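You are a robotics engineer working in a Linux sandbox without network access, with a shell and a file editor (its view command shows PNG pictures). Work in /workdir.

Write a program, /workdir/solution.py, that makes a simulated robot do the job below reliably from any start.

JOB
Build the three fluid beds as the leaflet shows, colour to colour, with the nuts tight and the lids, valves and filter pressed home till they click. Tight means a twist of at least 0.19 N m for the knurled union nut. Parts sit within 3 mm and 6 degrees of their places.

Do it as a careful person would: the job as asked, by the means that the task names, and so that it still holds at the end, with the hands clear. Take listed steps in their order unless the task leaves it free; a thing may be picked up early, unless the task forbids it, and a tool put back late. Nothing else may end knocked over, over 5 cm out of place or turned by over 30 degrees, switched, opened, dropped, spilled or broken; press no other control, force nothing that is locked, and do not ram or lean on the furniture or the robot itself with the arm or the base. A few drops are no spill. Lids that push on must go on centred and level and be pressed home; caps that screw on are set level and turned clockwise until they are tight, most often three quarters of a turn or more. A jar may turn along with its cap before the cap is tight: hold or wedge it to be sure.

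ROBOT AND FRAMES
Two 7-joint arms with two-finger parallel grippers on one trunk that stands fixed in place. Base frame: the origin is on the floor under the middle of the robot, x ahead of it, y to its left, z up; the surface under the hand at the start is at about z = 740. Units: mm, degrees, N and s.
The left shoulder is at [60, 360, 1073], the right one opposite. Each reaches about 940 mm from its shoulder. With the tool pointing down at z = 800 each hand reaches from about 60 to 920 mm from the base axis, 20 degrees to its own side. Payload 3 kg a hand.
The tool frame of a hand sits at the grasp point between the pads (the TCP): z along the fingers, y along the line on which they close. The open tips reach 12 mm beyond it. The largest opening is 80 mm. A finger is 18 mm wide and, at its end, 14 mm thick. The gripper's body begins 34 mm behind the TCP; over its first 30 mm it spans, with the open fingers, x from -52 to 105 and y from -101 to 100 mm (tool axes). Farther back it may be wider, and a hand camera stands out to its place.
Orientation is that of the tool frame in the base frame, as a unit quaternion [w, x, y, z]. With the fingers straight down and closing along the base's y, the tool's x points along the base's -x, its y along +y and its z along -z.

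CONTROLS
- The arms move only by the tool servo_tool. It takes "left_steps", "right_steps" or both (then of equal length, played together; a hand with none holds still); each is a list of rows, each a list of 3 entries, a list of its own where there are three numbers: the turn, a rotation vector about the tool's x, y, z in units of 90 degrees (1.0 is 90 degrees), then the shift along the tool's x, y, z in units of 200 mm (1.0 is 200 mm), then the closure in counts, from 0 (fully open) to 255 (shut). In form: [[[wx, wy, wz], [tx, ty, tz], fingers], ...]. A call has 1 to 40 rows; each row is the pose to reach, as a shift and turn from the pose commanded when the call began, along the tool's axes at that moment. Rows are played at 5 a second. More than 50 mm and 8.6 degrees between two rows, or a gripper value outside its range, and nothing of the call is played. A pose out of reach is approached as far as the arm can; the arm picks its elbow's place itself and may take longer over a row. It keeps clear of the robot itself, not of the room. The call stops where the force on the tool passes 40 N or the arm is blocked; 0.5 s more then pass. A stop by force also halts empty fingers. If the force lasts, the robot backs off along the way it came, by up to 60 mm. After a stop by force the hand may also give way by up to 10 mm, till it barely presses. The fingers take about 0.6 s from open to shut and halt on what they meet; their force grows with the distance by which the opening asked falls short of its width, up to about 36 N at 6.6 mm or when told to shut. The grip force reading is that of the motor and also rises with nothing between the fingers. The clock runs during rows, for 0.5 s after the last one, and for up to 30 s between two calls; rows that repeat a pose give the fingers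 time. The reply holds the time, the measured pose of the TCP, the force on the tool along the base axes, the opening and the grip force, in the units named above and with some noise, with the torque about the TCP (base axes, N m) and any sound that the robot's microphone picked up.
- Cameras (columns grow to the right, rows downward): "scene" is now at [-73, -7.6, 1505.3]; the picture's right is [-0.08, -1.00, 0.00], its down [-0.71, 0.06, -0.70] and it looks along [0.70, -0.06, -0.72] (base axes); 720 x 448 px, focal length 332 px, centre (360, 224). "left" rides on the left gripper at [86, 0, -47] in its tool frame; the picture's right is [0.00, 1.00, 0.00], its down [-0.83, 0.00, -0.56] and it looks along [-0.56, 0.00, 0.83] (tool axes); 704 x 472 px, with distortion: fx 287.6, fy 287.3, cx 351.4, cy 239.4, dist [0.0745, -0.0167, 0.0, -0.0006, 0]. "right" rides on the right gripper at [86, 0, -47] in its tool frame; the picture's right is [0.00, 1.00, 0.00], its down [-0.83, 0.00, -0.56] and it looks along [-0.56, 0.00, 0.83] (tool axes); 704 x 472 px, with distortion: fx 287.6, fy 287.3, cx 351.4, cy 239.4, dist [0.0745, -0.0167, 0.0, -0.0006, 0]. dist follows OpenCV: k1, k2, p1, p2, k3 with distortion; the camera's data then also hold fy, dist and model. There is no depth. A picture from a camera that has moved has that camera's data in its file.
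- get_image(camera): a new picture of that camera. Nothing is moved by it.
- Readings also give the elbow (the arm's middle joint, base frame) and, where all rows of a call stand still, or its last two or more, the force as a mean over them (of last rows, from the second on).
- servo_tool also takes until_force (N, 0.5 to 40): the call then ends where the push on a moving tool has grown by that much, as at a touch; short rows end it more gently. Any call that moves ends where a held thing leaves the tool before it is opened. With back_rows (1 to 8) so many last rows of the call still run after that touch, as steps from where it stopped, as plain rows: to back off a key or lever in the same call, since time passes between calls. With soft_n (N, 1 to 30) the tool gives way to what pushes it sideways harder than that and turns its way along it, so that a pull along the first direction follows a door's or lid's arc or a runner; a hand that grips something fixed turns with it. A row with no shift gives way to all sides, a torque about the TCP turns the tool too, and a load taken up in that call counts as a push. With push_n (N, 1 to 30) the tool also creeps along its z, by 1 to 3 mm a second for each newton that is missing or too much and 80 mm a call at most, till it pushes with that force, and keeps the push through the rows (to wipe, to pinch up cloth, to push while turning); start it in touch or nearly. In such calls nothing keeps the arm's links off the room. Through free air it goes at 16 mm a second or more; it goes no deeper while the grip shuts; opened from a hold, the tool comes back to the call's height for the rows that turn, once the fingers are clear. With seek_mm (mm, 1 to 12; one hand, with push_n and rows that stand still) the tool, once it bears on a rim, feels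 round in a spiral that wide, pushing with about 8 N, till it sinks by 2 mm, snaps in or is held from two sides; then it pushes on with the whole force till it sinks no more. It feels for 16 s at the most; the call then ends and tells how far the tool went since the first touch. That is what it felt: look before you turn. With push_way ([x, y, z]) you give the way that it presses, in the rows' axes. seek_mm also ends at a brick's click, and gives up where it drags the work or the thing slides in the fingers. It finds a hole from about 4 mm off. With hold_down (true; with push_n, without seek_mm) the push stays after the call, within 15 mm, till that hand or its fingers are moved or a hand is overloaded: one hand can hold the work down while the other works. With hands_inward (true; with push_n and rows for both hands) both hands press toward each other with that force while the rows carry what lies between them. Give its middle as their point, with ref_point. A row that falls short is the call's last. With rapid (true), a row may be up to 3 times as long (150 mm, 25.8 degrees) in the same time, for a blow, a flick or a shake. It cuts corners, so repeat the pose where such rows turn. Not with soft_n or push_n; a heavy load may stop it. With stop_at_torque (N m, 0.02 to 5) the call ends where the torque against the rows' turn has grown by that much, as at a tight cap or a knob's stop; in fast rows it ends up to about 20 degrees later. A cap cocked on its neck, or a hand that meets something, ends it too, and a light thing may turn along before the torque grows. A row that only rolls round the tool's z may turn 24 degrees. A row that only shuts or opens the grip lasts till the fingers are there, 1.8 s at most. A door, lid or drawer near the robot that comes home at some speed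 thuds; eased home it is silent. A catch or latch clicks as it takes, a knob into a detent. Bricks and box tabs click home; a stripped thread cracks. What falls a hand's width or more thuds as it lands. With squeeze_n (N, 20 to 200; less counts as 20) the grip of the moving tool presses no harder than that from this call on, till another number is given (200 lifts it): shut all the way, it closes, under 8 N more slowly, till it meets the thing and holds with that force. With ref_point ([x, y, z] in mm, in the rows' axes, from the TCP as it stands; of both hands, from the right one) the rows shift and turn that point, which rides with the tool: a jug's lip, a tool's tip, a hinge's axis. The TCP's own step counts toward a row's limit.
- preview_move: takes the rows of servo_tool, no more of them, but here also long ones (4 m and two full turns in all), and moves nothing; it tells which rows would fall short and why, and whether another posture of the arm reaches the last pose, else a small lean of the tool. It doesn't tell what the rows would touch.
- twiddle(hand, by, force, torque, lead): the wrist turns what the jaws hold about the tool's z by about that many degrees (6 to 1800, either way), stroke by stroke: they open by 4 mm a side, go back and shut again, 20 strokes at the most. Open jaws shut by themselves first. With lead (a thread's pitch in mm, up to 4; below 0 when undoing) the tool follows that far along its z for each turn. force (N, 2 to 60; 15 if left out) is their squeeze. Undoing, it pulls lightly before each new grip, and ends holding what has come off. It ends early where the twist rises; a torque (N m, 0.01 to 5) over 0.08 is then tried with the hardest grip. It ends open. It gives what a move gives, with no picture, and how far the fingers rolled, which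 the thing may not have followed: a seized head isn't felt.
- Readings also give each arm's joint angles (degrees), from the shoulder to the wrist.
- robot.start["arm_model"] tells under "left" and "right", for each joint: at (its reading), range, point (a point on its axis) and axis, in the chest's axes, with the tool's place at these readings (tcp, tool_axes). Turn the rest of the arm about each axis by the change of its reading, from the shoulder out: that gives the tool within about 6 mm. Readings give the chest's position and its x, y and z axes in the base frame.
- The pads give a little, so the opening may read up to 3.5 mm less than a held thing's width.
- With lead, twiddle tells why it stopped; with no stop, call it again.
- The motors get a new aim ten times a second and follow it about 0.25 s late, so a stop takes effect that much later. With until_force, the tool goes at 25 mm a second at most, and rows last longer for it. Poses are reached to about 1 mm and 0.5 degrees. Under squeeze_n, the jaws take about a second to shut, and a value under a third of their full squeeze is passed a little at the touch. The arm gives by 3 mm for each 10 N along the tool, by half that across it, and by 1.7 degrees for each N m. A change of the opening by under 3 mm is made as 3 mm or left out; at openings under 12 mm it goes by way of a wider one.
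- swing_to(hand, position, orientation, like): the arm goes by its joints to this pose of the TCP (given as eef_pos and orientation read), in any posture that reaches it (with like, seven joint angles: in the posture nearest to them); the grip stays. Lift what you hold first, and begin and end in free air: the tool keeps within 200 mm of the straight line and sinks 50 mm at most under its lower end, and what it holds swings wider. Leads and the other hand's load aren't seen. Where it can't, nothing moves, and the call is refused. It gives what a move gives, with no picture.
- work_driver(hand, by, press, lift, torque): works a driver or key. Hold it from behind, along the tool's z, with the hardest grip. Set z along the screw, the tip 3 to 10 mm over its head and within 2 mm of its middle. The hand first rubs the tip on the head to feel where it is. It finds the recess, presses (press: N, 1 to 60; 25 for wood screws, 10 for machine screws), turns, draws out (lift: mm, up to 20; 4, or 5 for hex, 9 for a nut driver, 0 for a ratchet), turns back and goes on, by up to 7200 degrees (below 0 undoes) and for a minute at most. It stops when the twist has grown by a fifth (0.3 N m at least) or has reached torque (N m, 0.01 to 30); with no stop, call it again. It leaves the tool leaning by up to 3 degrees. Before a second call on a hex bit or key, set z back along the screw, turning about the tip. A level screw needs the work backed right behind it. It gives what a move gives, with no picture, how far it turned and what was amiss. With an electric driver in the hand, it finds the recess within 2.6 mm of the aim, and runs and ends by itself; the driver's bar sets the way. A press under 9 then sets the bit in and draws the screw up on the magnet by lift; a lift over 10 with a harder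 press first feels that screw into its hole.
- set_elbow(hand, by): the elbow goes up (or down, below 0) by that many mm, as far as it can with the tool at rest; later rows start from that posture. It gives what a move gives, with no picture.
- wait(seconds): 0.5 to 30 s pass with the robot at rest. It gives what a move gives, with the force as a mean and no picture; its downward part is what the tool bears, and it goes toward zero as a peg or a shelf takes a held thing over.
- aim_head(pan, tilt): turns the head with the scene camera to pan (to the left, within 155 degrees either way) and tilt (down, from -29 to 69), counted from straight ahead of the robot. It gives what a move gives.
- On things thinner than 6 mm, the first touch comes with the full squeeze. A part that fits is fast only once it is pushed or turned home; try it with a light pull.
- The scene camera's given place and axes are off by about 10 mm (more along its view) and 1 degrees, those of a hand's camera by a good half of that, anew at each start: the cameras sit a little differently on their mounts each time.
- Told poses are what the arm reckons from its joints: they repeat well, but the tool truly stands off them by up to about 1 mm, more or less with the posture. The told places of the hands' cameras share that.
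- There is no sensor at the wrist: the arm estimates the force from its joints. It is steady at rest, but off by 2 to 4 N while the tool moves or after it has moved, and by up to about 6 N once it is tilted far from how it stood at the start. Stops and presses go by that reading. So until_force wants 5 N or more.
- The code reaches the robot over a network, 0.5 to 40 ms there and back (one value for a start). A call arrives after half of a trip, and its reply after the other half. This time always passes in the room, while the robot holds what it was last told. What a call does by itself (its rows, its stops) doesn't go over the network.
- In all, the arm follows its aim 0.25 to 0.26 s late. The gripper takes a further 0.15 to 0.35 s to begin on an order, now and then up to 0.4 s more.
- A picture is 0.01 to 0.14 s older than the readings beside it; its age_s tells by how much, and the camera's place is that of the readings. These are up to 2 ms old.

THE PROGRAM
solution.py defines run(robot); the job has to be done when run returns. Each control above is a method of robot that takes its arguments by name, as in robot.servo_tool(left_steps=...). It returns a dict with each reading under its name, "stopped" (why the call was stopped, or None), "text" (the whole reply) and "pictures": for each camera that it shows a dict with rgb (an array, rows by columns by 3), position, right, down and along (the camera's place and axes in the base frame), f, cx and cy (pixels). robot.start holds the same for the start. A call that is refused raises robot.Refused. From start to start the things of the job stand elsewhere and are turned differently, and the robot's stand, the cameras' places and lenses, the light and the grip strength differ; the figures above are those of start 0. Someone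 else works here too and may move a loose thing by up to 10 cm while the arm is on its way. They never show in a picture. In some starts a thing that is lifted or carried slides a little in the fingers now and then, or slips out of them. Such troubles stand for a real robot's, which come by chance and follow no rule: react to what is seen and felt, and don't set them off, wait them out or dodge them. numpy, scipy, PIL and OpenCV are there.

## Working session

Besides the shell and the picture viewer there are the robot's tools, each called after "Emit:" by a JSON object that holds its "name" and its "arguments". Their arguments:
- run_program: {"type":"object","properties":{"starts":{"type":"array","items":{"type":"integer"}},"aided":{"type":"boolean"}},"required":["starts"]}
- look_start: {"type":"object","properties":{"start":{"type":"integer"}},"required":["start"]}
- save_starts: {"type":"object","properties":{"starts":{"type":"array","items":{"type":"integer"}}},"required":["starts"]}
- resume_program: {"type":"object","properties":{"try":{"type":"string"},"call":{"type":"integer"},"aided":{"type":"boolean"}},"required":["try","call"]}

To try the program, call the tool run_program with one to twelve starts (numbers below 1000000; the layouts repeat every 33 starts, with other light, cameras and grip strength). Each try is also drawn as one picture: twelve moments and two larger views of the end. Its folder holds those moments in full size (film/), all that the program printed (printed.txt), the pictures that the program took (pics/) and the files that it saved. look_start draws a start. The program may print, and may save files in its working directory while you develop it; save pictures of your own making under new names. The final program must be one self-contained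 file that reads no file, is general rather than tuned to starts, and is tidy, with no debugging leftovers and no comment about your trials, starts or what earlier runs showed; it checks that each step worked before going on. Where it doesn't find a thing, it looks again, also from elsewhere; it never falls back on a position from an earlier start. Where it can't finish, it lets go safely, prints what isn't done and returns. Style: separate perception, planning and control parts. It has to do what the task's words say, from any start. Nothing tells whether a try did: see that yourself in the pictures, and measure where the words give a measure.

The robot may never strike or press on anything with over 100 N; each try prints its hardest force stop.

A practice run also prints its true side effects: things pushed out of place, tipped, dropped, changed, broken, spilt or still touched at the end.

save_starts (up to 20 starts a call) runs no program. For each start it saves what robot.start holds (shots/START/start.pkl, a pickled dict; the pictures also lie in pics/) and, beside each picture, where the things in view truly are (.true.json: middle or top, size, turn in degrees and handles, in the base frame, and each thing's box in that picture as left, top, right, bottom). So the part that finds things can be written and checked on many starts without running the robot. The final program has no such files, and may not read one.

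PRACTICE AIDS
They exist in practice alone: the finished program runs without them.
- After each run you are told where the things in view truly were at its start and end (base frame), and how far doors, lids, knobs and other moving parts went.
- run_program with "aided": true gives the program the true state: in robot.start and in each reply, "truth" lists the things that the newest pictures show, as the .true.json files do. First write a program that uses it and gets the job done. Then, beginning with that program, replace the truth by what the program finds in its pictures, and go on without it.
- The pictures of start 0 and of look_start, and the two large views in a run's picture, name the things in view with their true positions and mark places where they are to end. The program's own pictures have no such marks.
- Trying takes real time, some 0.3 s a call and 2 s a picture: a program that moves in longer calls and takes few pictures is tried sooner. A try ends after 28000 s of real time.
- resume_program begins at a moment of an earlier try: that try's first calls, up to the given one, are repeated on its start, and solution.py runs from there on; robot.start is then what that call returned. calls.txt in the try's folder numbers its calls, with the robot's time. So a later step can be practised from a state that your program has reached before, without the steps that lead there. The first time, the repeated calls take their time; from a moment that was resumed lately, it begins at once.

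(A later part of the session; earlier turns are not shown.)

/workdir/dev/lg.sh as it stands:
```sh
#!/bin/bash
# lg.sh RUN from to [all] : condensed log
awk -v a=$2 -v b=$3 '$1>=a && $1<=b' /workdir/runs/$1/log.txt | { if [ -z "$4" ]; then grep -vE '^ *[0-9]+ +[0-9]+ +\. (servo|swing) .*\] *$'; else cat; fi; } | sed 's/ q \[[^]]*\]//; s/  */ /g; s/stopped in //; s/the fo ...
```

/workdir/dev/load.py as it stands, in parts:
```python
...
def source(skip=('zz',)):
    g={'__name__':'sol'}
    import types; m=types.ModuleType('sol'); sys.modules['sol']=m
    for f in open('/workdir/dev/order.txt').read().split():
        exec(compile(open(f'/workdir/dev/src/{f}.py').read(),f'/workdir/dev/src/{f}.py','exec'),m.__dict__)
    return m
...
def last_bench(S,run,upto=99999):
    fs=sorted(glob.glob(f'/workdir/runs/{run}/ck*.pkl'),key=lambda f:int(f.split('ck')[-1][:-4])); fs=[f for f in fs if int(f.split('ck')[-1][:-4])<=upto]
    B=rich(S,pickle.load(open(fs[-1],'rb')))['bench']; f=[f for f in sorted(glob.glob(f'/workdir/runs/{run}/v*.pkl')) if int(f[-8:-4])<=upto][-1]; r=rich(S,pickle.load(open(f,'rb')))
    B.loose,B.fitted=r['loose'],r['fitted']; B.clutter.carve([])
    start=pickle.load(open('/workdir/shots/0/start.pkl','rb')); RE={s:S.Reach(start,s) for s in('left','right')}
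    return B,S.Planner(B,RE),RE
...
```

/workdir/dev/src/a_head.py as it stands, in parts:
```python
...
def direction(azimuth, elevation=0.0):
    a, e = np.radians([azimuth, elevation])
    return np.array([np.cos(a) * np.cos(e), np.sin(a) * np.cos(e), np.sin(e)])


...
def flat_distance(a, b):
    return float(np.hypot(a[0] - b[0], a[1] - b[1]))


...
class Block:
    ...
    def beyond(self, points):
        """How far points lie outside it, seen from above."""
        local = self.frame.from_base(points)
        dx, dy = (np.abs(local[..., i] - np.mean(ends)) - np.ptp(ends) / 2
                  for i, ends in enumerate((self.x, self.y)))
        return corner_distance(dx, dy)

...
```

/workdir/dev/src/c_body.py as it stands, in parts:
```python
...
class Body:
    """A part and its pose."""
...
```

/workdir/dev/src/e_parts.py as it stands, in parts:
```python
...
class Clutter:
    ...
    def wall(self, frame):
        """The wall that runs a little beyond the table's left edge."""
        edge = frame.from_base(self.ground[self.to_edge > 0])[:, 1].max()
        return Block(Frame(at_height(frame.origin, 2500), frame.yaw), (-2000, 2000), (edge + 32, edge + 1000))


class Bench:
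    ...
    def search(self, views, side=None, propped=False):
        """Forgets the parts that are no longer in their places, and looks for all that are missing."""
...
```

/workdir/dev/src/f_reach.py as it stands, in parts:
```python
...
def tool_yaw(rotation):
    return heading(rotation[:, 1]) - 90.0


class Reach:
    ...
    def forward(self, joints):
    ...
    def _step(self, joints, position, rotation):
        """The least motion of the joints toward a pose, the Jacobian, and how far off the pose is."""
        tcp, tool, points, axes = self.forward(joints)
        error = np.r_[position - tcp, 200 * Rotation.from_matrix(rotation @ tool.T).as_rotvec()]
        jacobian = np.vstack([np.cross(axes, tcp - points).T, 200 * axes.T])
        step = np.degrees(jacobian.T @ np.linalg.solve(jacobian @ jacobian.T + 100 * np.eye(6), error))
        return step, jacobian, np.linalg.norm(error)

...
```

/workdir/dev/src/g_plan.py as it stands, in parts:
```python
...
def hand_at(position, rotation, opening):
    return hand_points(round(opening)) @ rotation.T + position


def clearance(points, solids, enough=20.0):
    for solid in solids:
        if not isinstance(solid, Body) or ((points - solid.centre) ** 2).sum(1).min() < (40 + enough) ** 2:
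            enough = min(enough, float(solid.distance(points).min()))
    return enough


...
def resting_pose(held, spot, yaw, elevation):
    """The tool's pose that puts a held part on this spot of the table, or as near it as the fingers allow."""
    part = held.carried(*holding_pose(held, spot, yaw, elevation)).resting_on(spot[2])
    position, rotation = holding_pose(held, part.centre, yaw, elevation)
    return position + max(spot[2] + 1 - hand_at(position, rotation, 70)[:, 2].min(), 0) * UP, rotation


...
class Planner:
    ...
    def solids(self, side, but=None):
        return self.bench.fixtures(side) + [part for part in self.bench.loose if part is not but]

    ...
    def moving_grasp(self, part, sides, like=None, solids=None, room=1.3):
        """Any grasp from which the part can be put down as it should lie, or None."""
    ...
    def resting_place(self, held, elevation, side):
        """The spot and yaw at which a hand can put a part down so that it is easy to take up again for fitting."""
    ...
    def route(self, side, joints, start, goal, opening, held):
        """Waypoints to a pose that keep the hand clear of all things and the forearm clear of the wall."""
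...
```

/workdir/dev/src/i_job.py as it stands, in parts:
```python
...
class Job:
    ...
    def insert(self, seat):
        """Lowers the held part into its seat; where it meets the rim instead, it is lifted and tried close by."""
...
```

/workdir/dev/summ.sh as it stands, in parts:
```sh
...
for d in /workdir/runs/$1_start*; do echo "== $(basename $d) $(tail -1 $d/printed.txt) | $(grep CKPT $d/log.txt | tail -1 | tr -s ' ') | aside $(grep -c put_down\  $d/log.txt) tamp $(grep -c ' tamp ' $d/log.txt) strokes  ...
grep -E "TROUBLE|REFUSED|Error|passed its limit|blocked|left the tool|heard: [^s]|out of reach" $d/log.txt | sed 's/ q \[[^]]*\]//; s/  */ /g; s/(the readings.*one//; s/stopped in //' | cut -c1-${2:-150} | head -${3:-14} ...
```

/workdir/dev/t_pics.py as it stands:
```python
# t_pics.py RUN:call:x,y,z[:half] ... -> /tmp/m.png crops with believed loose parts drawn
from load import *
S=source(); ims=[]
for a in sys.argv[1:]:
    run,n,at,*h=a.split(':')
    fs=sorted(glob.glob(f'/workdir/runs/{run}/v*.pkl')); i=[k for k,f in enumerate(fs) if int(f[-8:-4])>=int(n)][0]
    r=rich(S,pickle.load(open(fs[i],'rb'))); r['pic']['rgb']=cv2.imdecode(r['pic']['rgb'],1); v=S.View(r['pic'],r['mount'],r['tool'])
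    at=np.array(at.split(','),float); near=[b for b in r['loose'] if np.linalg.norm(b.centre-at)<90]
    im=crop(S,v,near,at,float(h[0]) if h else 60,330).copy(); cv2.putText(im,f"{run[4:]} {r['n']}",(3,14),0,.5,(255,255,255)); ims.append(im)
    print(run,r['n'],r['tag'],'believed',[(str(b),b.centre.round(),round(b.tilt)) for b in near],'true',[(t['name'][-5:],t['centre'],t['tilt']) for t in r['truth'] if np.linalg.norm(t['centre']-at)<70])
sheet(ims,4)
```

```bash
cd /workdir; echo "--- 9 filter"; dev/lg.sh 027_start9 264 291 all | grep -v "find_missing\|^ *2[67][0-9] \. " | tail -32; echo "--- 0 forearm"; W=200 dev/lg.sh 027_start0 238 246 all; grep -E "^ 24[45] " runs/027_start0/log.txt | grep -o " q \[[^]]*\]"; echo "--- 10 refused"; dev/lg.sh 027_start10 648 655 all
```

```text
--- 9 filter
 264 set_aside nut [688. -404. 749.8] t1 h161 3
 264 TROUBLE no hand can get at the nut
 264 WRITEOFF no hand can get at the nut
 264 set_aside filter [750.5 -45.2 753.] t89 h60
 264 take filter [750.5 -45.2 753.] t89 h60 
 275 look take
 275 measure filter [750.5 -45.2 753.] t89 h60 right
 275 -> filter [750.3 -45.5 754.] t90 h60 
 279 look take
 279 measure filter [750.3 -45.5 754.] t90 h60 right
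 279 -> filter [750.2 -45.8 754.] t90 h60 
 279 grip filter [750.2 -45.8 754.] t90 h60 
 280 . servo r 3 [744. -44.7 799.8] F [-1.4 0.4 0.] Mz 0.1 w 69.0 
 281 . servo r 10 until_f [744.2 -44.1 755.] F [-1.4 1.1 0.2] Mz 0.19 w 69.0 
 282 . servo r 1 [744.2 -44.2 755.1] F [-1.4 0.9 0.3] Mz 0.23 w 69.0 
 283 . servo r 2 [744.2 -44.2 755.1] F [-1.5 1.2 0.4] Mz 0.21 w 43.8 
 284 . servo r 2 [744.2 -44.2 755.1] F [-1.5 1. 0.1] Mz 0.19 w 69.9 
 285 . servo r 1 [743.9 -44.6 783.9] F [-0.9 1.1 -0.9] Mz 0.27 w 69.9 
 285 TROUBLE the fingers missed the filter
 286 . servo r 2 [744.3 -44.6 785.] F [-1.1 1.5 -0.4] Mz 0.24 w 79.8 
 287 . servo r 22 [703.1 -45.8 902.5] F [-0.7 -0.2 -1.1] Mz 0.12 w 79.8 
 288 . servo r 7 [694.2 -45.3 925.4] F [0.2 0.8 -1.3] Mz 0.14 w 79.8 
 290 . servo r 18 [726.7 -97.7 924.6] F [-1.7 1.7 0.4] Mz 0.03 w 79.8 
 291 set_aside filter [752.6 -41.6 754.1] t88 h56
 291 TROUBLE no hand can get at the filter
 291 set_aside filter [752.6 -41.6 754.1] t88 h56
 291 TROUBLE no hand can get at the filter
 291 set_aside filter [752.6 -41.6 754.1] t88 h56
 291 TROUBLE no hand can get at the filter
 291 WRITEOFF no hand can get at the filter
 291 fit purple tube [0. 95. 52.] t0 h0
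 291 take purple tube [647.7 -246.2 771.5] t0 h-135 
--- 0 forearm
 238 . servo l 11 until_f [524. 56. 765.4] F [0.7 0. -1.4] Mz -0.07 w 28.6 
 239 . servo l 1 [524. 56.1 765.5] F [0.7 0. -1.5] Mz -0.07 w 28.6 
 240 . servo l 2 [524. 56. 765.6] F [0.7 0. -1.5] Mz -0.07 w 16.7 
 241 . servo l 3 [523.7 56.4 795.5] F [1.5 -0.1 -2.1] Mz 0.11 w 16.7 
 241 held valve [-7.1 0. 13.5] t135 h0 left yaw 6 lean 10 open 29
 241 put_down 6.5
 242 . servo l 28 [468. 99.6 784.8] F [0.7 0.9 -0.9] Mz 0.12 w 16.7 STOP row 17 (left hand): the arm was blocked (forearm on something outside)
 243 . servo l 8 [466.3 97.5 786.3] F [0.1 2.4 -1.4] Mz 0.02 w 16.7 STOP row 2 (left hand): the arm was blocked (forearm on something outside)
 244 . servo l 6 [465.9 97.4 787.] F [-0.1 2.5 -1.] Mz -0.03 w 16.7 STOP row 2 (left hand): the arm was blocked (forearm on something outside)
 245 . swing l 0 [467.6 99.4 970.5] F [0.1 -0.6 -1.5] Mz -0.01 w 16.7 
 245 TROUBLE the left arm was stopped: row 17 (left hand): the arm was blocked (forearm on something outside)
 246 . servo l 5 [467.8 99.5 970.2] F [0.1 -0.6 -1.6] Mz -0.02 w 16.7 
 246 put_down 6.5
 q [-29  42  43 139 -70   3  -6]
 q [ 24  -3   8 138   1  44  32]
--- 10 refused
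 648 . servo l 3 [880.1 242.4 802.9] F [-1.3 2.2 -1.] Mz -0.32 w 29.0 
 649 . servo l 11 until_f [880.3 241.7 757.2] F [-2.7 0.9 -0.2] Mz -0.24 w 29.0 
 650 . servo l 1 [880.4 241.8 757.4] F [-2.8 1. -0.2] Mz -0.23 w 29.0 
 651 . servo l 2 [880.4 241.9 757.5] F [-2.8 1.1 -0.2] Mz -0.23 w 16.5 
 652 . servo l 3 [880. 242.8 787.1] F [-2. 2.1 -3.7] Mz -0.51 w 16.5 
 652 held valve [5.7 0. 20.] t143 h-180 left yaw -195 lean -47 open 29
 652 put_down 6.5
 653 . servo l 35 [779.3 226.4 779.7] F [-1.1 2.2 -1.6] Mz -0.46 w 16.5 STOP row 7 (left hand): the arm was blocked
 654 REFUSED servo_tool row 1 steps farther than a row can; nothing moved
 654 TROUBLE a move was refused: row 1 steps farther than a row can; nothing moved
 655 . servo l 8 [779.1 226.8 971.1] F [-0.8 2.5 -2.2] Mz -0.52 w 16.5 
```

```bash
cd /workdir; echo "--- 0 valve"; dev/lg.sh 027_start0 935 984 | tail -42; echo "--- 1 tube"; dev/lg.sh 027_start1 455 490 all| tail -32
```

```text
--- 0 valve
 937 . servo r 8 until_f [605. -110.5 802.] F [-2.5 2.8 0.] Mz 0.07 w 16.6 STOP row 4 (right hand): touch
 941 . servo r 8 until_f [608.4 -110.3 801.4] F [-1.9 1.8 -1.7] Mz 0.07 w 16.6 STOP row 5 (right hand): touch
 944 . servo r 9 until_f [604.6 -110.7 802.1] F [-0.3 2.8 -0.2] Mz 0.09 w 16.6 STOP row 5 (right hand): touch
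 947 . servo r 9 until_f [607.9 -111.8 801.3] F [-0.3 1.9 -0.4] Mz 0.28 w 16.6 STOP row 5 (right hand): touch
 950 . servo r 9 until_f [605.5 -109. 801.9] F [0.2 2.9 1.] Mz 0.1 w 16.6 STOP row 5 (right hand): touch
 955 . servo r 9 until_f [606.2 -112.9 801.6] F [-1.9 1.8 -2.6] Mz 0.17 w 16.6 STOP row 5 (right hand): touch
 958 . servo r 8 until_f [603.5 -110.7 801.1] F [-0.2 1.7 -0.1] Mz 0.1 w 16.6 STOP row 4 (right hand): touch
 963 . servo r 9 until_f [606.6 -111.7 800.8] F [-2.4 1.4 -0.5] Mz 0.22 w 16.6 STOP row 5 (right hand): touch
 966 . servo r 8 until_f [605.4 -112.8 800.5] F [-1.3 3.6 0.2] Mz 0.11 w 16.7 STOP row 5 (right hand): touch
 973 check valve [-64. -95. 9.3] t0 h0
 973 inspect valve [-64. -95. 9.3] t0 h0
 975 look inspect
 975 seen valve [612.9 -110.6 779.8] t4 h-67 rise 2.4 true [605.0, -112.0, 776.0] tilt 86 err [7.9 1.4 3.8]
 975 tamp valve [612.9 -110.6 779.8] t4 h-67 795.4027880577044
 984 TROUBLE the valve doesn't go home
 984 find_missing [612.9 -110.7 838.7]
--- 1 tube
 463 held green tube [0.1 0. 21.5] t180 h180 right yaw 30 lean 0 open 52
 463 insert green tube [0. 0. 52.] t0 h0
 463 line_up green tube [0. 0. 52.] t0 h0
 464 . servo r 20 [626.6 -12.6 861.2] F [-0.8 -2.6 3.1] Mz -0.12 w 38.5 
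 465 . servo r 2 [626.6 -12.6 861.2] F [-0.5 -2.4 3.] Mz -0.14 w 38.5 
 466 look line_up
 466 inhand green tube [0.1 0. 21.5] -> [7.5 -0.7 34.2] swing 0.1 tilt 0.4 
 466 lined aim [626.4 -13.7 819.1] nominal [626.2 -13.8 819.5] depth 2.4
 467 . servo r 3 [633.6 -13.6 859.4] F [-2.7 -2. 1.7] Mz -0.1 w 38.5 
 468 . servo r 3 [633.6 -13.6 859.3] F [-2.9 -2.5 2.8] Mz -0.12 w 38.5 
 469 . servo r 3 [633.7 -13.2 859.3] F [-3.1 -3.5 2.8] Mz -0.18 w 38.5 
 470 . servo r 6 until_f [633.9 -13.3 859.2] F [-1.6 -1.6 -0.4] Mz -0.1 w 38.5 STOP row 4 (right hand): touch
 471 . servo r 1 [633.9 -13.2 859.2] F [-1.5 -1.6 -0.8] Mz -0.1 w 38.5 
 472 . servo r 3 [634.5 -12.7 859.1] F [-3.5 -3.4 2.] Mz -0.03 w 38.5 
 473 . servo r 3 [634.4 -12.7 859.1] F [-2.5 -2.4 2.1] Mz -0.03 w 38.5 
 474 . servo r 3 [635.1 -12.6 858.9] F [-2.4 -3.2 3.5] Mz -0.15 w 38.5 
 475 . servo r 6 until_f [634.7 -12.7 858.8] F [-1.3 -1.9 0.6] Mz -0.08 w 38.5 STOP row 4 (right hand): touch
 476 . servo r 1 [634.8 -12.7 858.8] F [-1.5 -1.9 0.1] Mz -0.08 w 38.5 
 477 . servo r 3 [633.1 -12.9 858.7] F [-1.9 -1.2 0.2] Mz -0.04 w 38.5 
 478 . servo r 3 [633. -12.7 858.7] F [-1.9 -1. 0.] Mz -0.04 w 38.5 
 479 . servo r 6 until_f [632.9 -12.5 858.5] F [-0.9 -1.9 1.1] Mz -0.02 w 38.5 STOP row 4 (right hand): touch
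 480 . servo r 1 [632.9 -12.6 858.5] F [-0.7 -1.8 0.9] Mz -0.03 w 38.5 
 481 . servo r 3 [635.2 -13. 858.7] F [-1.8 -0.9 0.8] Mz -0.21 w 38.5 
 482 . servo r 3 [635.2 -13. 858.7] F [-1.8 -1.1 1.1] Mz -0.22 w 38.5 
 483 . servo r 3 [636.2 -13.1 859.2] F [-2.1 -1.5 1.2] Mz -0.21 w 38.5 
 484 . servo r 6 until_f [636.3 -13.2 859.2] F [-0.7 -1.5 0.8] Mz -0.13 w 38.5 STOP row 4 (right hand): touch
 485 . servo r 1 [636.3 -13. 859.2] F [-0.7 -1.5 0.8] Mz -0.13 w 38.5 
 486 . servo r 3 [632.4 -13.6 858.6] F [0.3 -1.6 1.8] Mz -0.15 w 38.5 
 487 . servo r 6 until_f [632.7 -13.2 858.2] F [-0.1 -0.4 0.] Mz -0.08 w 38.5 STOP row 4 (right hand): touch
 488 . servo r 1 [632.6 -14. 859.1] F [-0.8 -0.1 -0.6] Mz -0.1 w 38.5 
 489 . servo r 3 [634.8 -13.7 858.5] F [-2.7 -1.3 -0.4] Mz -0.08 w 38.5 
 490 . servo r 3 [634.8 -13.7 858.5] F [-2.8 -1.6 -0.5] Mz -0.07 w 38.5 
```

```bash
cd /workdir; cat dev/src/f_reach.py; grep -E "^ 65[23] .*servo" runs/027_start10/log.txt | grep -o " q \[[^]]*\]";  grep -E "^ 24[12] .*servo" runs/027_start0/log.txt | grep -o " q \[[^]]*\]"
```

```text
# ======================================================================================
# Planning: reach
# ======================================================================================

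TOOL_DOWN = np.diag([-1.0, 1.0, -1.0])


def tool_rotation(yaw=0.0, lean=0.0):
    """Fingers down and closing level. A positive lean lowers the camera's side of the hand."""
    return turn(UP, yaw) @ turn([0, 1, 0], -lean) @ TOOL_DOWN


def tool_yaw(rotation):
    return heading(rotation[:, 1]) - 90.0


class Reach:
    """One arm's kinematics."""

    WRIST_BEHIND, WRIST_ASIDE, FOREARM_BULK = 207.0, 88.0, 150.0
    STRETCH = (300.0, 712.0)
    ROLL = (-192.0, 80.0)

    def __init__(self, start, side):
        model, chest = start["arm_model"][side], np.array(start["chest position"], float)
        self.sign = 1.0 if side == "left" else -1.0
        self.rest = np.array(model["at"], float)
        self.low, self.high = np.array(model["range"], float).T
        self.points, self.axes = np.array(model["point"]) + chest, unit(model["axis"])
        self.tcp, self.tool = np.array(model["tcp"]) + chest, np.array(model["tool_axes"]).T
        self.shoulder = self.points[0]

    def roll(self, position, yaw):
        """About the last joint's angle at this yaw."""
        return wrap(self.sign * (yaw - heading(position - self.shoulder)) + 45.0) - 45.0

    def unwound_yaw(self, position, rotation):
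        """The yaw, counted so that a steady change of it never passes the last joint's stop."""
        return heading(position - self.shoulder) + self.sign * self.roll(position, tool_yaw(rotation))

    def wrist(self, position, rotation):
        """About where the forearm ends."""
        along = rotation[:, 2]
        arm = position - self.WRIST_BEHIND * along - self.shoulder
        return self.shoulder + arm - self.WRIST_ASIDE * unit(arm - along * (arm @ along))

    def stretch(self, position, rotation):
        return float(np.linalg.norm(self.wrist(position, rotation) - self.shoulder))

    def allows(self, position, rotation, spare=0.0):
        return (self.STRETCH[0] + spare < self.stretch(position, rotation) < self.STRETCH[1] - spare
                and self.ROLL[0] + spare / 2 < self.roll(position, tool_yaw(rotation)) < self.ROLL[1] - spare / 2)

    def between(self, start, end, pace, spin):
        """Poses from `start` on to `end`, at most `pace` mm and `spin` degrees apart."""
        (p0, r0), (p1, r1) = start, end
        yaw0, yaw1 = self.unwound_yaw(p0, r0), self.unwound_yaw(p1, r1)
        lean0 = turn(UP, -yaw0) @ r0
        change = Rotation.from_matrix(turn(UP, -yaw1) @ r1 @ lean0.T).as_rotvec()
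        angle = np.hypot(yaw1 - yaw0, np.degrees(np.linalg.norm(change)))
        count = max(1, int(np.ceil(max(np.linalg.norm(p1 - p0) / pace, angle / spin))))
        return [(p0 + (p1 - p0) * s,
                 turn(UP, yaw0 + (yaw1 - yaw0) * s) @ Rotation.from_rotvec(change * s).as_matrix() @ lean0)
                for s in np.arange(1, count + 1) / count]

    def forward(self, joints):
        steps = Rotation.from_rotvec(self.axes * np.radians(joints - self.rest)[:, None]).as_matrix()
        rotation, shift = np.eye(3), np.zeros(3)
        points, axes = np.zeros((7, 3)), np.zeros((7, 3))
        for i in range(7):
            points[i], axes[i] = rotation @ self.points[i] + shift, rotation @ self.axes[i]
            rotation = rotation @ steps[i]
            shift = points[i] - rotation @ self.points[i]
        return rotation @ self.tcp + shift, rotation @ self.tool, points, axes

    def _step(self, joints, position, rotation):
        """The least motion of the joints toward a pose, the Jacobian, and how far off the pose is."""
        tcp, tool, points, axes = self.forward(joints)
        error = np.r_[position - tcp, 200 * Rotation.from_matrix(rotation @ tool.T).as_rotvec()]
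        jacobian = np.vstack([np.cross(axes, tcp - points).T, 200 * axes.T])
        step = np.degrees(jacobian.T @ np.linalg.solve(jacobian @ jacobian.T + 100 * np.eye(6), error))
        return step, jacobian, np.linalg.norm(error)

    def forearm_track(self, joints, poses):
        """Where the forearm's two ends pass while the arm follows these poses."""
        track = []
        for pose in poses:
            joints = joints + self._step(joints, *pose)[0]
            track.append(self.forward(joints)[2][[3, 5]])
        return np.array(track)

    def has_drifted(self, joints):
        """Whether the elbow or the wrist has strayed far from the best posture."""
        position, rotation, points, _ = self.forward(joints)
        best = self.posture(position, rotation)[0]
        return np.linalg.norm(points[3] - self.forward(best)[2][3]) > 90 or abs(joints[4] - best[4]) > 60

    def posture(self, position, rotation):
        """Joint angles for a pose, elbow high and far from the stops, and the least margin left."""
        joints = np.array([-self.sign * heading(position - self.shoulder), 30, 0, 100, 0, 45,
                           self.roll(position, tool_yaw(rotation))])
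        for remaining in range(70, 0, -1):
            step, jacobian, error = self._step(joints, position, rotation)
            if remaining > 5:
                wish = 30 * (np.exp((self.low - joints) / 20) - np.exp((joints - self.high) / 20))
                wish[[2, 4]] -= 0.1 * joints[[2, 4]]
                free = np.linalg.svd(jacobian)[2][-1]
                step += free * np.clip(free @ wish, -6, 6)
            joints += step * min(1.0, 15 / max(np.abs(step).max(), 1e-9))
        margin = float(np.minimum(joints - self.low, self.high - joints).min())
        return joints, (margin if error < 2 else -90.0)


 q [  -2   68    8   74  -32   -9 -163]
 q [ -19   60   29   85 -142    7  -67]
 q [ 35  28  -2 130 -20  16  58]
 q [-29  42  42 139 -71   3  -6]
```

```bash
cd /workdir; for s in 11 13; do grep -B2 "passed its limit" runs/027_start$s/log.txt | sed 's/ q \[[^]]*\]//; s/  */ /g' | cut -c1-150; done; echo; dev/lg.sh 027_start0 900 936 | grep -E "held|inhand|lined"; echo; dev/lg.sh 027_start9 925 939 | tail -9;  dev/lg.sh 027_start9 1020 1027 | tail -19| head -9; dev/lg.sh 027_start11 360 367 all | tail -8; dev/lg.sh 027_start9 735 742 | tail -7
```

```text
 238 348 . servo l 3 [677.6 129.4 813.9] F [-7.8 2.1 25.7] Mz -0.1 w 10.2 
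 239 349 . servo l 3 [677.6 129.4 813.9] F [-6.9 1.1 32.3] Mz 0.02 w 10.2 
 240 350 . servo l 18 until_f [678.6 129.4 814. ] F [-2.6 0.9 4.4] Mz -0.09 w 10.0 STOP stopped in row 4 (left hand): the force on the tool passed its
--
 264 382 . servo l 3 [676.7 129. 814.2] F [-8.6 0.9 24.9] Mz -0.07 w 9.5 
 265 383 . servo l 3 [676.8 129.1 814.2] F [-13.1 1.5 33.9] Mz -0.05 w 9.2 
 266 384 . servo l 18 until_f [678.1 129. 814. ] F [-2. 0.7 3.8] Mz -0.08 w 9.2 STOP stopped in row 3 (left hand): the force on the tool passed its li
 575 927 . servo l 3 [625.5 80. 871.4] F [ 0.2 -0.1 -1.7] Mz -0.1 w 21.1 
 576 928 . servo l 3 [625.5 80. 871.4] F [ 0.2 -0.1 -1.7] Mz -0.1 w 21.1 
 577 929 . servo l 10 until_f [625.3 80.1 868.2] F [-0.8 0.4 -1.6] Mz 0.0 w 21.1 STOP stopped in row 4 (left hand): the force on the tool passed its l
 578 930 . servo l 3 [625.2 79.9 868.1] F [-0.6 0.1 -0.9] Mz 0.0 w 21.1 STOP stopped in row 3 (left hand): the force on the tool passed its limit at 4

 919 held valve [3. -0. 17.4] t144 h-180 right yaw -1 lean -47 open 29
 922 inhand valve [3. -0. 17.4] -> [1.6 0.3 17.1] swing 6.6 tilt 6.5 true [614.0, -111.0, 802.0] tilt 1 err [0.2 -0.1 1.4]
 922 lined aim [613.2 -110.4 777.8] nominal [612.8 -110.6 777.4] depth 8.4

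 936 measure valve [627.2 39.8 776.3] t84 h-7 left
 936 -> valve [627.6 39.6 776.3] t84 h-7 
 936 grip valve [627.6 39.6 776.3] t84 h-7 
 938 . servo l 10 until_f [638.2 38.4 814.4] F [0.5 -1. 1.2] Mz 0.05 w 29.4 STOP row 5 (left hand): touch
 939 TROUBLE the fingers met something beside the valve
 939 find_missing [638.2 38.3 845.1]
 939 fit valve [-64. 0. 9.3] t0 h0
 939 set_aside valve [627.6 39.6 776.3] t84 h-7
 939 take valve [627.6 39.6 776.3] t84 h-7 
1027 1720 the fingers met something beside the valve
1027 1720 the fingers met something beside the valve
1027 1720 [637.1 39.1 850.]
1027 1720 filter [-34. -158. 18.8] t0 h0
1027 1720 filter [752.6 -41.6 754.1] t88 h56
1027 1720 no hand can get at the filter
1027 1720 [637.1 39.1 850.]
1027 1720 filter [-34. -158. 18.8] t0 h0
1027 1720 filter [752.6 -41.6 754.1] t88 h56
 365 . servo l 2 [460.9 188.7 970.] F [-1.9 -0.1 -0.9] Mz -0.18 w 80.0 
 366 . swing l 0 [459.7 187.7 970.] F [-1.9 0.6 -1.1] Mz -0.21 w 80.0 
 366 TROUBLE there is no free way for the left hand
 366 find_missing [459.7 187.7 970.]
 366 fit valve [-64. 95. 9.3] t0 h0
 366 set_aside valve [395.5 241.7 748.4] t84 h91
 366 take valve [395.5 241.7 748.4] t84 h91 
 367 . servo l 1 [459.7 187.7 970.] F [-1.7 0.4 -1.2] Mz -0.18 w 80.0 
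 742 look take
 742 measure valve [476.9 -4.8 749.4] t83 h30 right
 742 -> valve [478.4 -6.7 749.3] t84 h28 
 742 TROUBLE the valve can't be taken as planned
 742 find_missing [524.4 22.7 866.1]
 742 fit valve [-64. 0. 9.3] t0 h0
 742 take valve [478.4 -6.7 749.3] t84 h28 
```

```bash
cd /workdir/dev; cat > /tmp/a.py <<'E'
import sys; sys.path.insert(0,'/workdir/dev')
from load import *
S=source(); B,P,RE=last_bench(S,'027_start0',241); R=RE['left']
for q in ([35,28,-2,130,-20,16,58],[-29,42,42,139,-71,3,-6]):
    t,T,p,a=R.forward(np.array(q,float)); print(t.round(),'yaw',S.tool_yaw(T),'lean',np.degrees(np.arcsin(-T[2,0])),'elbow',p[3].round(),'p4',p[4].round(),'wrist',p[5].round(),'wall',B.wall.beyond(p[[3,5]]))
print(R.low,R.high, B.wall.y, B.wall.frame.origin)
E
python /tmp/a.py; cd ..; grep -h inhand runs/02[167]_*/log.txt | python -c "
import sys,re,numpy as np
cam=np.array([86,0,-47.])
for l in sys.stdin:
    v=[np.array(x.replace(',',' ').split(),float) for x in re.findall(r'\[([^\]]*)\]',l)]
    k=re.search(r'inhand (.*?) \[',l)[1]
    if 'NONE' in l: print('NONE',k); continue
    s=v[0]-cam; s/=np.linalg.norm(s); d=v[1]-v[0]; dep=d@s; cr=d-dep*s; sw=float(re.search(r'swing (\S+)',l)[1])
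    if abs(dep)>3 or np.linalg.norm(cr)>1.8 or sw>3.5: print(k,'d',d.round(1),'depth %.1f cross %.1f swing %.1f'%(dep,np.hypot(cr[0],cr[2]),sw),re.sub(r'\s+',' ',l[l.find('] tilt'):]) if 'true' in l else '')
"; grep -h inhand runs/02[167]_*/log.txt | wc -l
```

```text
[517.  55. 791.] yaw 5.8081023136424506 lean 9.385060307527393 elbow [ 243.  236. 1313.] p4 [430. 119. 988.] wrist [430. 119. 988.] wall [324.96 441.3 ]
[465.  99. 783.] yaw -80.08676075565036 lean 24.504659563482548 elbow [ 312.  436. 1267.] p4 [427. 260. 936.] wrist [427. 260. 936.] wall [124.16 300.36]
[-164.  -99. -164.    6. -164.  -33. -209.] [164.  99. 164. 174. 164. 179. 119.] (np.float64(576.0381501079975), np.float64(1544.0381501079974)) [ 676.68  -15.38 2500.  ]
ring d [ 5.  -0.5  4. ] depth -1.8 cross 6.1 swing 35.5 ] tilt 0 err [ 29.4 -104.1 64.6] 
ring d [ 7.1 -0.1  1.4] depth -5.1 cross 5.2 swing 34.3 ] tilt 0 err [ 26.3 -103.5 66.1] 
ring d [ 4.2 -0.3  3.7] depth -1.3 cross 5.4 swing 34.9 ] tilt 0 err [ 29.6 -103.3 63.8] 
ring d [10.4 -0.1 -1.1] depth -9.2 cross 5.0 swing 34.4 ] tilt 0 err [ 23.1 -103.5 68.4] 
ring d [ 8.3 -0.2  0.6] depth -6.5 cross 5.2 swing 34.7 ] tilt 0 err [ 25.2 -103.5 67. ] 
ring d [ 9.5 -0.2 -0.6] depth -8.2 cross 4.9 swing 34.7 ] tilt 0 err [ 23.8 -103.7 68.1] 
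ring d [ 4.3 -0.5  4.3] depth -1.1 cross 6.0 swing 37.2 ] tilt 0 err [ -3.2 -95. 22.1] 
ring d [7.5 0.2 1.6] depth -5.3 cross 5.6 swing 37.4 ] tilt 0 err [ -7.4 -94.4 25.3] 
ring d [2.5 0.1 3.8] depth 0.1 cross 4.5 swing 35.8 ] tilt 0 err [ -2.7 -94.3 23.2] 
ring d [ 9.2  0.2 -0.7] depth -7.9 cross 4.7 swing 35.4 ] tilt 0 err [ -9.2 -93.9 27.6] 
ring d [ 2.1 -0.5  5.5] depth 1.4 cross 5.7 swing 35.2 ] tilt 0 err [ -1.2 -94.9 21.4] 
ring d [12.6 -1.3 -3. ] depth -12.1 cross 4.7 swing 33.7 ] tilt 0 err [-43.7 -86.5 69.9] 
ring d [ 8.6 -0.2  0.4] depth -6.8 cross 5.3 swing 33.5 ] tilt 0 err [-38.9 -85.8 66.6] 
ring d [ 5.3 -0.5  3.3] depth -2.5 cross 5.7 swing 33.4 ] tilt 0 err [-35.3 -86.3 63.5] 
ring d [12.6 -1.2 -3.2] depth -12.2 cross 4.6 swing 33.9 ] tilt 0 err [-43.4 -87.2 69.8] 
ring d [12.4 -1.1  3. ] depth -8.5 cross 9.5 swing 46.2 ] tilt 0 err [-43. -86.5 63.7] 
ring d [ 7.1 -0.7  1.2] depth -5.2 cross 5.0 swing 33.5 ] tilt 0 err [-37.8 -86.8 65.3] 
ring d [ 3.  -0.9  5.1] depth 0.4 cross 5.9 swing 34.8 ] tilt 0 err [-33.5 -86.1 62.1] 
ring d [4.1 1.2 5.8] depth -0.1 cross 7.1 swing 33.4 ] tilt 0 err [ -4.6 -91.9 20.4] 
ring d [ 0.5 -0.8  8.1] depth 4.2 cross 6.9 swing 37.0 ] tilt 0 err [ -0.2 -94.6 18.5] 
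ring d [6.5 0.3 5.5] depth -2.2 cross 8.2 swing 34.3 ] tilt 0 err [ -7. -94.1 22.8] 
ring d [ 4.6 -0.7  7.6] depth 0.6 cross 8.9 swing 34.8 ] tilt 0 err [131.9 -94.1 62.2] 
ring d [-0.1  1.8  9.8] depth 5.6 cross 8.0 swing 33.6 ] tilt 0 err [137.7 -91.1 57.5] 
ring d [4.4 0.  4. ] depth -1.4 cross 5.8 swing 35.1 ] tilt 0 err [205.6 50. 62.7] 
ring d [0.1 0.1 5.8] depth 3.2 cross 4.8 swing 36.4 ] tilt 0 err [208.8 49.4 60.7] 
ring d [3.3 0.6 2.5] depth -1.3 cross 3.9 swing 28.8 ] tilt 0 err [ -3. -92.5 23.4] 
ring d [4.4 0.6 0.6] depth -3.3 cross 3.0 swing 29.6 ] tilt 0 err [ -4.9 -92.8 24.7] 
ring d [4.4 0.8 0.3] depth -3.5 cross 2.7 swing 29.5 ] tilt 0 err [ -5.1 -92.8 25.1] 
ring d [4.6 0.3 0.8] depth -3.3 cross 3.3 swing 29.5 ] tilt 0 err [ -4.6 -92.7 24.6] 
ring d [1.5 0.3 3.1] depth 0.5 cross 3.4 swing 29.4 ] tilt 0 err [ -1.6 -93.4 22.4] 
ring d [ 5.9  0.5 -0.8] depth -5.3 cross 2.7 swing 30.2 ] tilt 0 err [ -6.3 -92.1 26.3] 
ring d [3.9 0.7 0.8] depth -2.7 cross 2.9 swing 28.6 ] tilt 0 err [ -3.5 -92.8 24.7] 
ring d [10.1 -0.1  0.3] depth -8.1 cross 6.0 swing 32.2 ] tilt 0 err [ -59.4 -105.6 66. ] 
ring d [ 1.9 -0.3  7.4] depth 2.7 cross 7.2 swing 34.2 ] tilt 0 err [ -2.2 -96.4 18.4] 
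ring d [ 8.2 -1.1  3.8] depth -4.6 cross 7.8 swing 32.4 ] tilt 0 err [ -8.1 -96.5 21.9] 
ring d [ 9.6 -0.8  3.3] depth -6.0 cross 8.2 swing 31.1 ] tilt 0 err [ -9.8 -96.7 22.2] 
ring d [ 3.9 -1.   5.5] depth -0.1 cross 6.7 swing 30.1 ] tilt 0 err [ -19.3 -132. 61.9] 
ring d [1.8 0.1 1.5] depth -0.6 cross 2.3 swing 20.6 ] tilt 0 err [ -15.2 -131.5 65.5] 
ring d [8.2 0.1 3.6] depth -4.7 cross 7.6 swing 35.9 ] tilt 0 err [ -8.6 -94.1 22.8] 
ring d [-1.4  0.7 -1.1] depth 0.4 cross 1.7 swing 0.0 ] tilt 1 err [ 0.1 0.9 -0.6] 
valve d [-1.3  1.2 -1.3] depth 0.2 cross 1.8 swing 0.5 ] tilt 2 err [ 0.3 -94.5 26.7] 
valve d [-1.4  0.3 -0.3] depth 0.9 cross 1.1 swing 6.6 ] tilt 1 err [ 0.2 -0.1 1.4] 
green tube d [ 7.4 -0.7 12.7] depth 2.1 cross 14.5 swing 0.1 
disc d [ 1.2 -0.6  1.3] depth -0.2 cross 1.8 swing 0.0 ] tilt 0 err [ 0.2 -1. 0.3] 
262
```

```bash
cd /workdir/dev; rm -f /tmp/m.png; python t_pics.py 027_start1:466:627,-13,830:70 027_start9:933:627,39,776:110 027_start9:275:750,-45,753:70 027_start9:290:750,-45,753:70 027_start0:922:614,-111,802:40 027_start0:975:613,-110,780:40 027_start13:571:626,80,822:60 027_start11:30:515,100,750:40 | cut -c1-300
```

```text
027_start1 466 line_up believed [] true []
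027_start9 933 take believed [('valve', array([629.,  41., 778.]), 83)] true []
027_start9 275 take believed [('filter', array([751., -45., 753.]), 89)] true []
027_start9 291 find_missing believed [] true []
027_start0 922 line_up believed [] true [(' disc', [677.0, -110.0, 776.0], 0), ('valve', [614.0, -111.0, 802.0], 1)]
027_start0 975 inspect believed [] true [(' disc', [677.0, -110.0, 776.0], 0), ('valve', [605.0, -112.0, 776.0], 86)]
027_start13 571 inspect believed [] true [(' tube', [625.0, 79.0, 822.0], 13), (' disc', [627.0, 80.0, 776.0], 0), (' ring', [627.0, 80.0, 785.0], 0)]Traceback (most recent call last):
  File "/workdir/dev/t_pics.py", line 8, in <module>
    at=np.array(at.split(','),float); near=[b for b in r['loose'] if np.linalg.norm(b.centre-at)<90]
                                                       ~^^^^^^^^^
TypeError: 'NoneType' object is not iterable
```

View /tmp/m.png

```text
The path /tmp/m.png does not exist. Please provide a valid path.
```

```bash
cd /workdir/dev; sed -i "s/for b in r\['loose'\] if/for b in r['loose'] or [] if/" t_pics.py; rm -f /tmp/m.png; python t_pics.py 027_start1:466:627,-13,830:70 027_start9:933:627,39,776:110 027_start9:275:750,-45,753:70 027_start9:290:750,-45,753:70 027_start0:922:614,-111,802:40 027_start0:975:613,-110,780:40 027_start13:571:626,80,822:60 027_start11:459:515,100,750:60 >/dev/null
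cat > /tmp/a.py <<'E'
import sys; sys.path.insert(0,'/workdir/dev')
from load import *
S=source()
for run,n,q,c,ax in (('027_start0',241,[35,28,-2,130,-20,16,58],[-7.1,0,13.5],(135,0)),('027_start10',652,[-2,68,8,74,-32,-9,-163],[5.7,0,20],(143,180))):
    B,P,RE=last_bench(S,run,n); R=RE['left']; q=np.array(q,float); t,T,_,_=R.forward(q)
    held=S.Body('valve',np.array(c,float),S.direction(ax[1],90-ax[0])); B.loose=[b for b in B.loose if not(b.kind=='valve' and S.flat_distance(b.centre,t)<30)]
    spot,yaw=P.resting_place(held,6.5,'left'); p,r=S.resting_pose(held,spot,yaw,6.5)
    W=P.route('left',q,(t,T),(p+22*S.UP,r),17,held); print(run,spot,yaw,len(W))
    for i,w in enumerate(W):
        st,_,e=R._step(q,*w); q=q+st
        if i%3==0: print(w[0].round(),round(S.tool_yaw(w[1])),round(np.degrees(np.arcsin(-w[1][2,0]))),q.round(),'step',np.abs(st).max().round(),'left',R._step(q,*w)[2].round(),'wall',B.wall.beyond(R.forward(q)[2][3]).round())
E
python /tmp/a.py
```

```text
027_start0 [456.68 124.62 740.05] -150.0 28
[517.  55. 785.] 6 9 [ 35.  29.  -2. 130. -20.  15.  58.] step 1.0 left 0.0 wall 327.0
[485. 115. 785.] 6 9 [ 34.  23.  -6. 141. -23.   9.  58.] step 4.0 left 1.0 wall 306.0
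[469. 145. 785.] -6 12 [ 34.  22. -10. 147. -32.   1.  51.] step 4.0 left 1.0 wall 296.0
[469. 145. 785.] -28 16 [ 32.  24. -12. 148. -44.  -9.  37.] step 5.0 left 1.0 wall 291.0
[469. 145. 785.] -51 20 [ 19.  26.  -6. 145. -60. -17.  24.] step 7.0 left 1.0 wall 263.0
[469. 145. 785.] -74 24 [ -6.  33.  12. 135. -98. -16.  30.] step 18.0 left 9.0 wall 194.0
[469. 145. 785.] -97 29 [  10.   40.   -3.  118. -122.  -36.   39.] step 5.0 left 2.0 wall 242.0
[469. 145. 785.] -120 33 [  13.   49.   -4.  104. -134.  -51.   33.] step 5.0 left 1.0 wall 259.0
[469. 145. 785.] -142 37 [  16.   58.   -4.   88. -145.  -65.   27.] step 5.0 left 1.0 wall 280.0
[469. 132. 785.] -150 38 [  18.   61.   -4.   81. -148.  -70.   26.] step 0.0 left 0.0 wall 295.0Traceback (most recent call last):
  File "/tmp/a.py", line 5, in <module>
    B,P,RE=last_bench(S,run,n); R=RE['left']; q=np.array(q,float); t,T,_,_=R.forward(q)
           ~~~~~~~~~~^^^^^^^^^
  File "/workdir/dev/load.py", line 55, in last_bench
    B=rich(S,pickle.load(open(fs[-1],'rb')))['bench']; f=[f for f in sorted(glob.glob(f'/workdir/runs/{run}/v*.pkl')) if int(f[-8:-4])<=upto][-1]; r=rich(S,pickle.load(open(f,'rb')))
                              ~~^^^^
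IndexError: list index out of range
```

View /tmp/m.png

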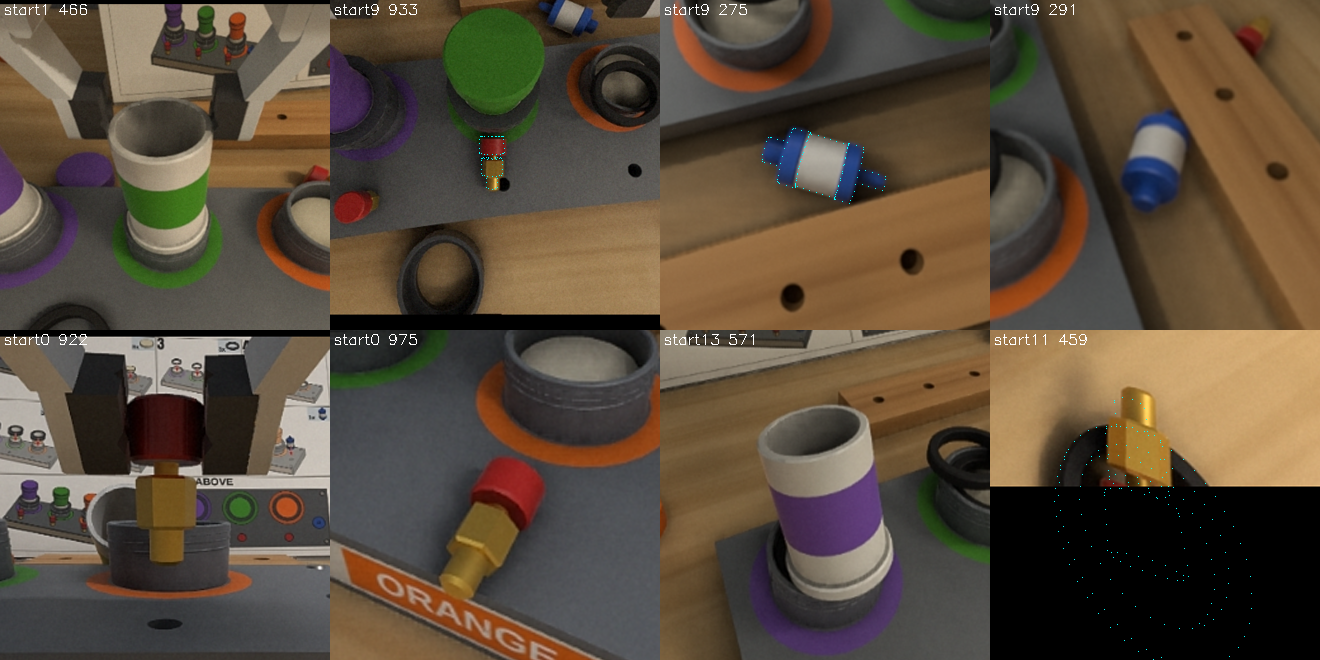

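```bash
cd /workdir; grep -E "^ *(93[4-9]|94[6-8]|96[5-7]|97[4-6]) .*servo" runs/027_start9/log.txt | sed 's/  */ /g' | cut -c1-150; cat > /tmp/a.py <<'E'
import sys; sys.path.insert(0,'/workdir/dev')
from load import *
S=source(); B,P,RE=last_bench(S,'027_start9',936)
print([(str(b),b.centre) for b in B.fitted]); v=[b for b in B.loose if b.kind=='valve' and b.centre[2]>770][0]
g=P.moving_grasp(v,RE); print(g.side,g.position,S.tool_yaw(g.rotation),np.degrees(np.arcsin(-g.rotation[2,0])))
for dz in range(0,60,10): print(dz,[(str(s)[:12],round(S.clearance(S.hand_at(g.position+dz*S.UP,g.rotation,g.opening),[s]),1)) for s in P.solids(g.side,v) if S.clearance(S.hand_at(g.position+dz*S.UP,g.rotation,g.opening),[s])<12])
E
python /tmp/a.py
```

```text
 934 1517 . servo l 11 [638.4 39.3 830.6] F [ 0. -1.8 -0.4] Mz 0.13 w 79.8 q [ 72 50 -49 120 -35 -17 78] 
 935 1519 . servo l 2 [638.5 39.1 830.6] F [ 0.6 -1.9 -0.8] Mz 0.11 w 29.1 q [ 72 50 -49 120 -35 -17 77] 
 937 1522 . servo l 3 [638.5 38.4 830.8] F [-0.2 -0.6 -3.1] Mz -0.05 w 29.1 q [ 72 50 -49 120 -35 -18 77] 
 938 1523 . servo l 10 until_f [638.2 38.4 814.4] F [ 0.5 -1. 1.2] Mz 0.05 w 29.4 q [ 72 53 -49 119 -34 -19 77] STOP stopped in row 5 (left hand): the
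 939 1524 . servo l 1 [638.2 38.3 845.1] F [ 0. -3.9 -1.2] Mz 0.16 w 29.1 q [ 72 47 -49 120 -36 -16 76] 
 947 1548 . servo l 11 until_f [639. 38. 817.5] F [-0.6 -2.9 -1.9] Mz 0.12 w 29.1 q [ -19 53 52 110 -100 39 -90] STOP stopped in row 5 (left hand): th
 948 1549 . servo l 1 [639.1 38.1 847.3] F [-0.1 -2.6 -1.1] Mz 0.18 w 29.1 q [-21 50 54 111 -96 39 -92] 
 965 1587 . servo r 3 [640.2 40. 832.1] F [-1. 1.5 0.6] Mz 0.1 w 29.1 q [ 64 45 -33 105 -52 12 102] 
 966 1588 . servo r 11 until_f [639.9 39.9 816.4] F [-0.8 1.1 0.8] Mz 0.21 w 29.1 q [ 65 48 -34 104 -52 10 103] STOP stopped in row 5 (right hand): th
 967 1589 . servo r 1 [639.8 39.4 845.7] F [ 1.4 0.8 -0.5] Mz 0.08 w 29.1 q [ 64 43 -33 106 -52 12 100] 
 975 1614 . servo r 10 until_f [640. 38.1 818.2] F [-0.3 1.6 2.1] Mz 0.08 w 29.1 q [ 3 50 39 99 -85 43 -79] STOP stopped in row 4 (right hand): the fo
 976 1614 . servo r 1 [640.1 38.2 847.6] F [-0.1 0.8 -0.6] Mz 0.12 w 29.1 q [ 2 47 40 100 -82 44 -82] 
[('disc', array([ 0., 95.,  8.])), ('disc', array([0., 0., 8.])), ('disc', array([  0., -95.,   8.])), ('ring', array([ 0., 95., 17.])), ('ring', array([ 0.,  0., 17.])), ('purple tube', array([ 0., 95., 52.])), ('green tube', array([ 0.,  0., 52.])), ('nut', array([ 0. , 95. , 32.7])), ('nut', array([ 0. ,  0. , 32.7])), ('purple lid', array([ 0. , 95. , 79.5])), ('green lid', array([ 0. ,  0. , 79.5])), ('valve', array([-64. ,  95. ,   9.3]))]
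left [637.69  38.61 785.85] -6.553782730400044 41.99999999999999
0 [('Block(frame=', 2.7), ('socket', 2.6), ('green tube', 8.5), ('nut', 4.8), ('green lid', 7.2), ('valve', 3.6)]
10 [('socket', 2.9), ('green tube', 5.8), ('nut', -1.3), ('green lid', 11.4)]
20 [('socket', 10.0), ('green tube', 8.1), ('nut', -1.3)]
30 [('green tube', 8.1), ('nut', 1.6)]
40 [('green tube', 8.1), ('nut', 8.0)]
50 [('green tube', 8.1), ('green lid', 8.4)]
```

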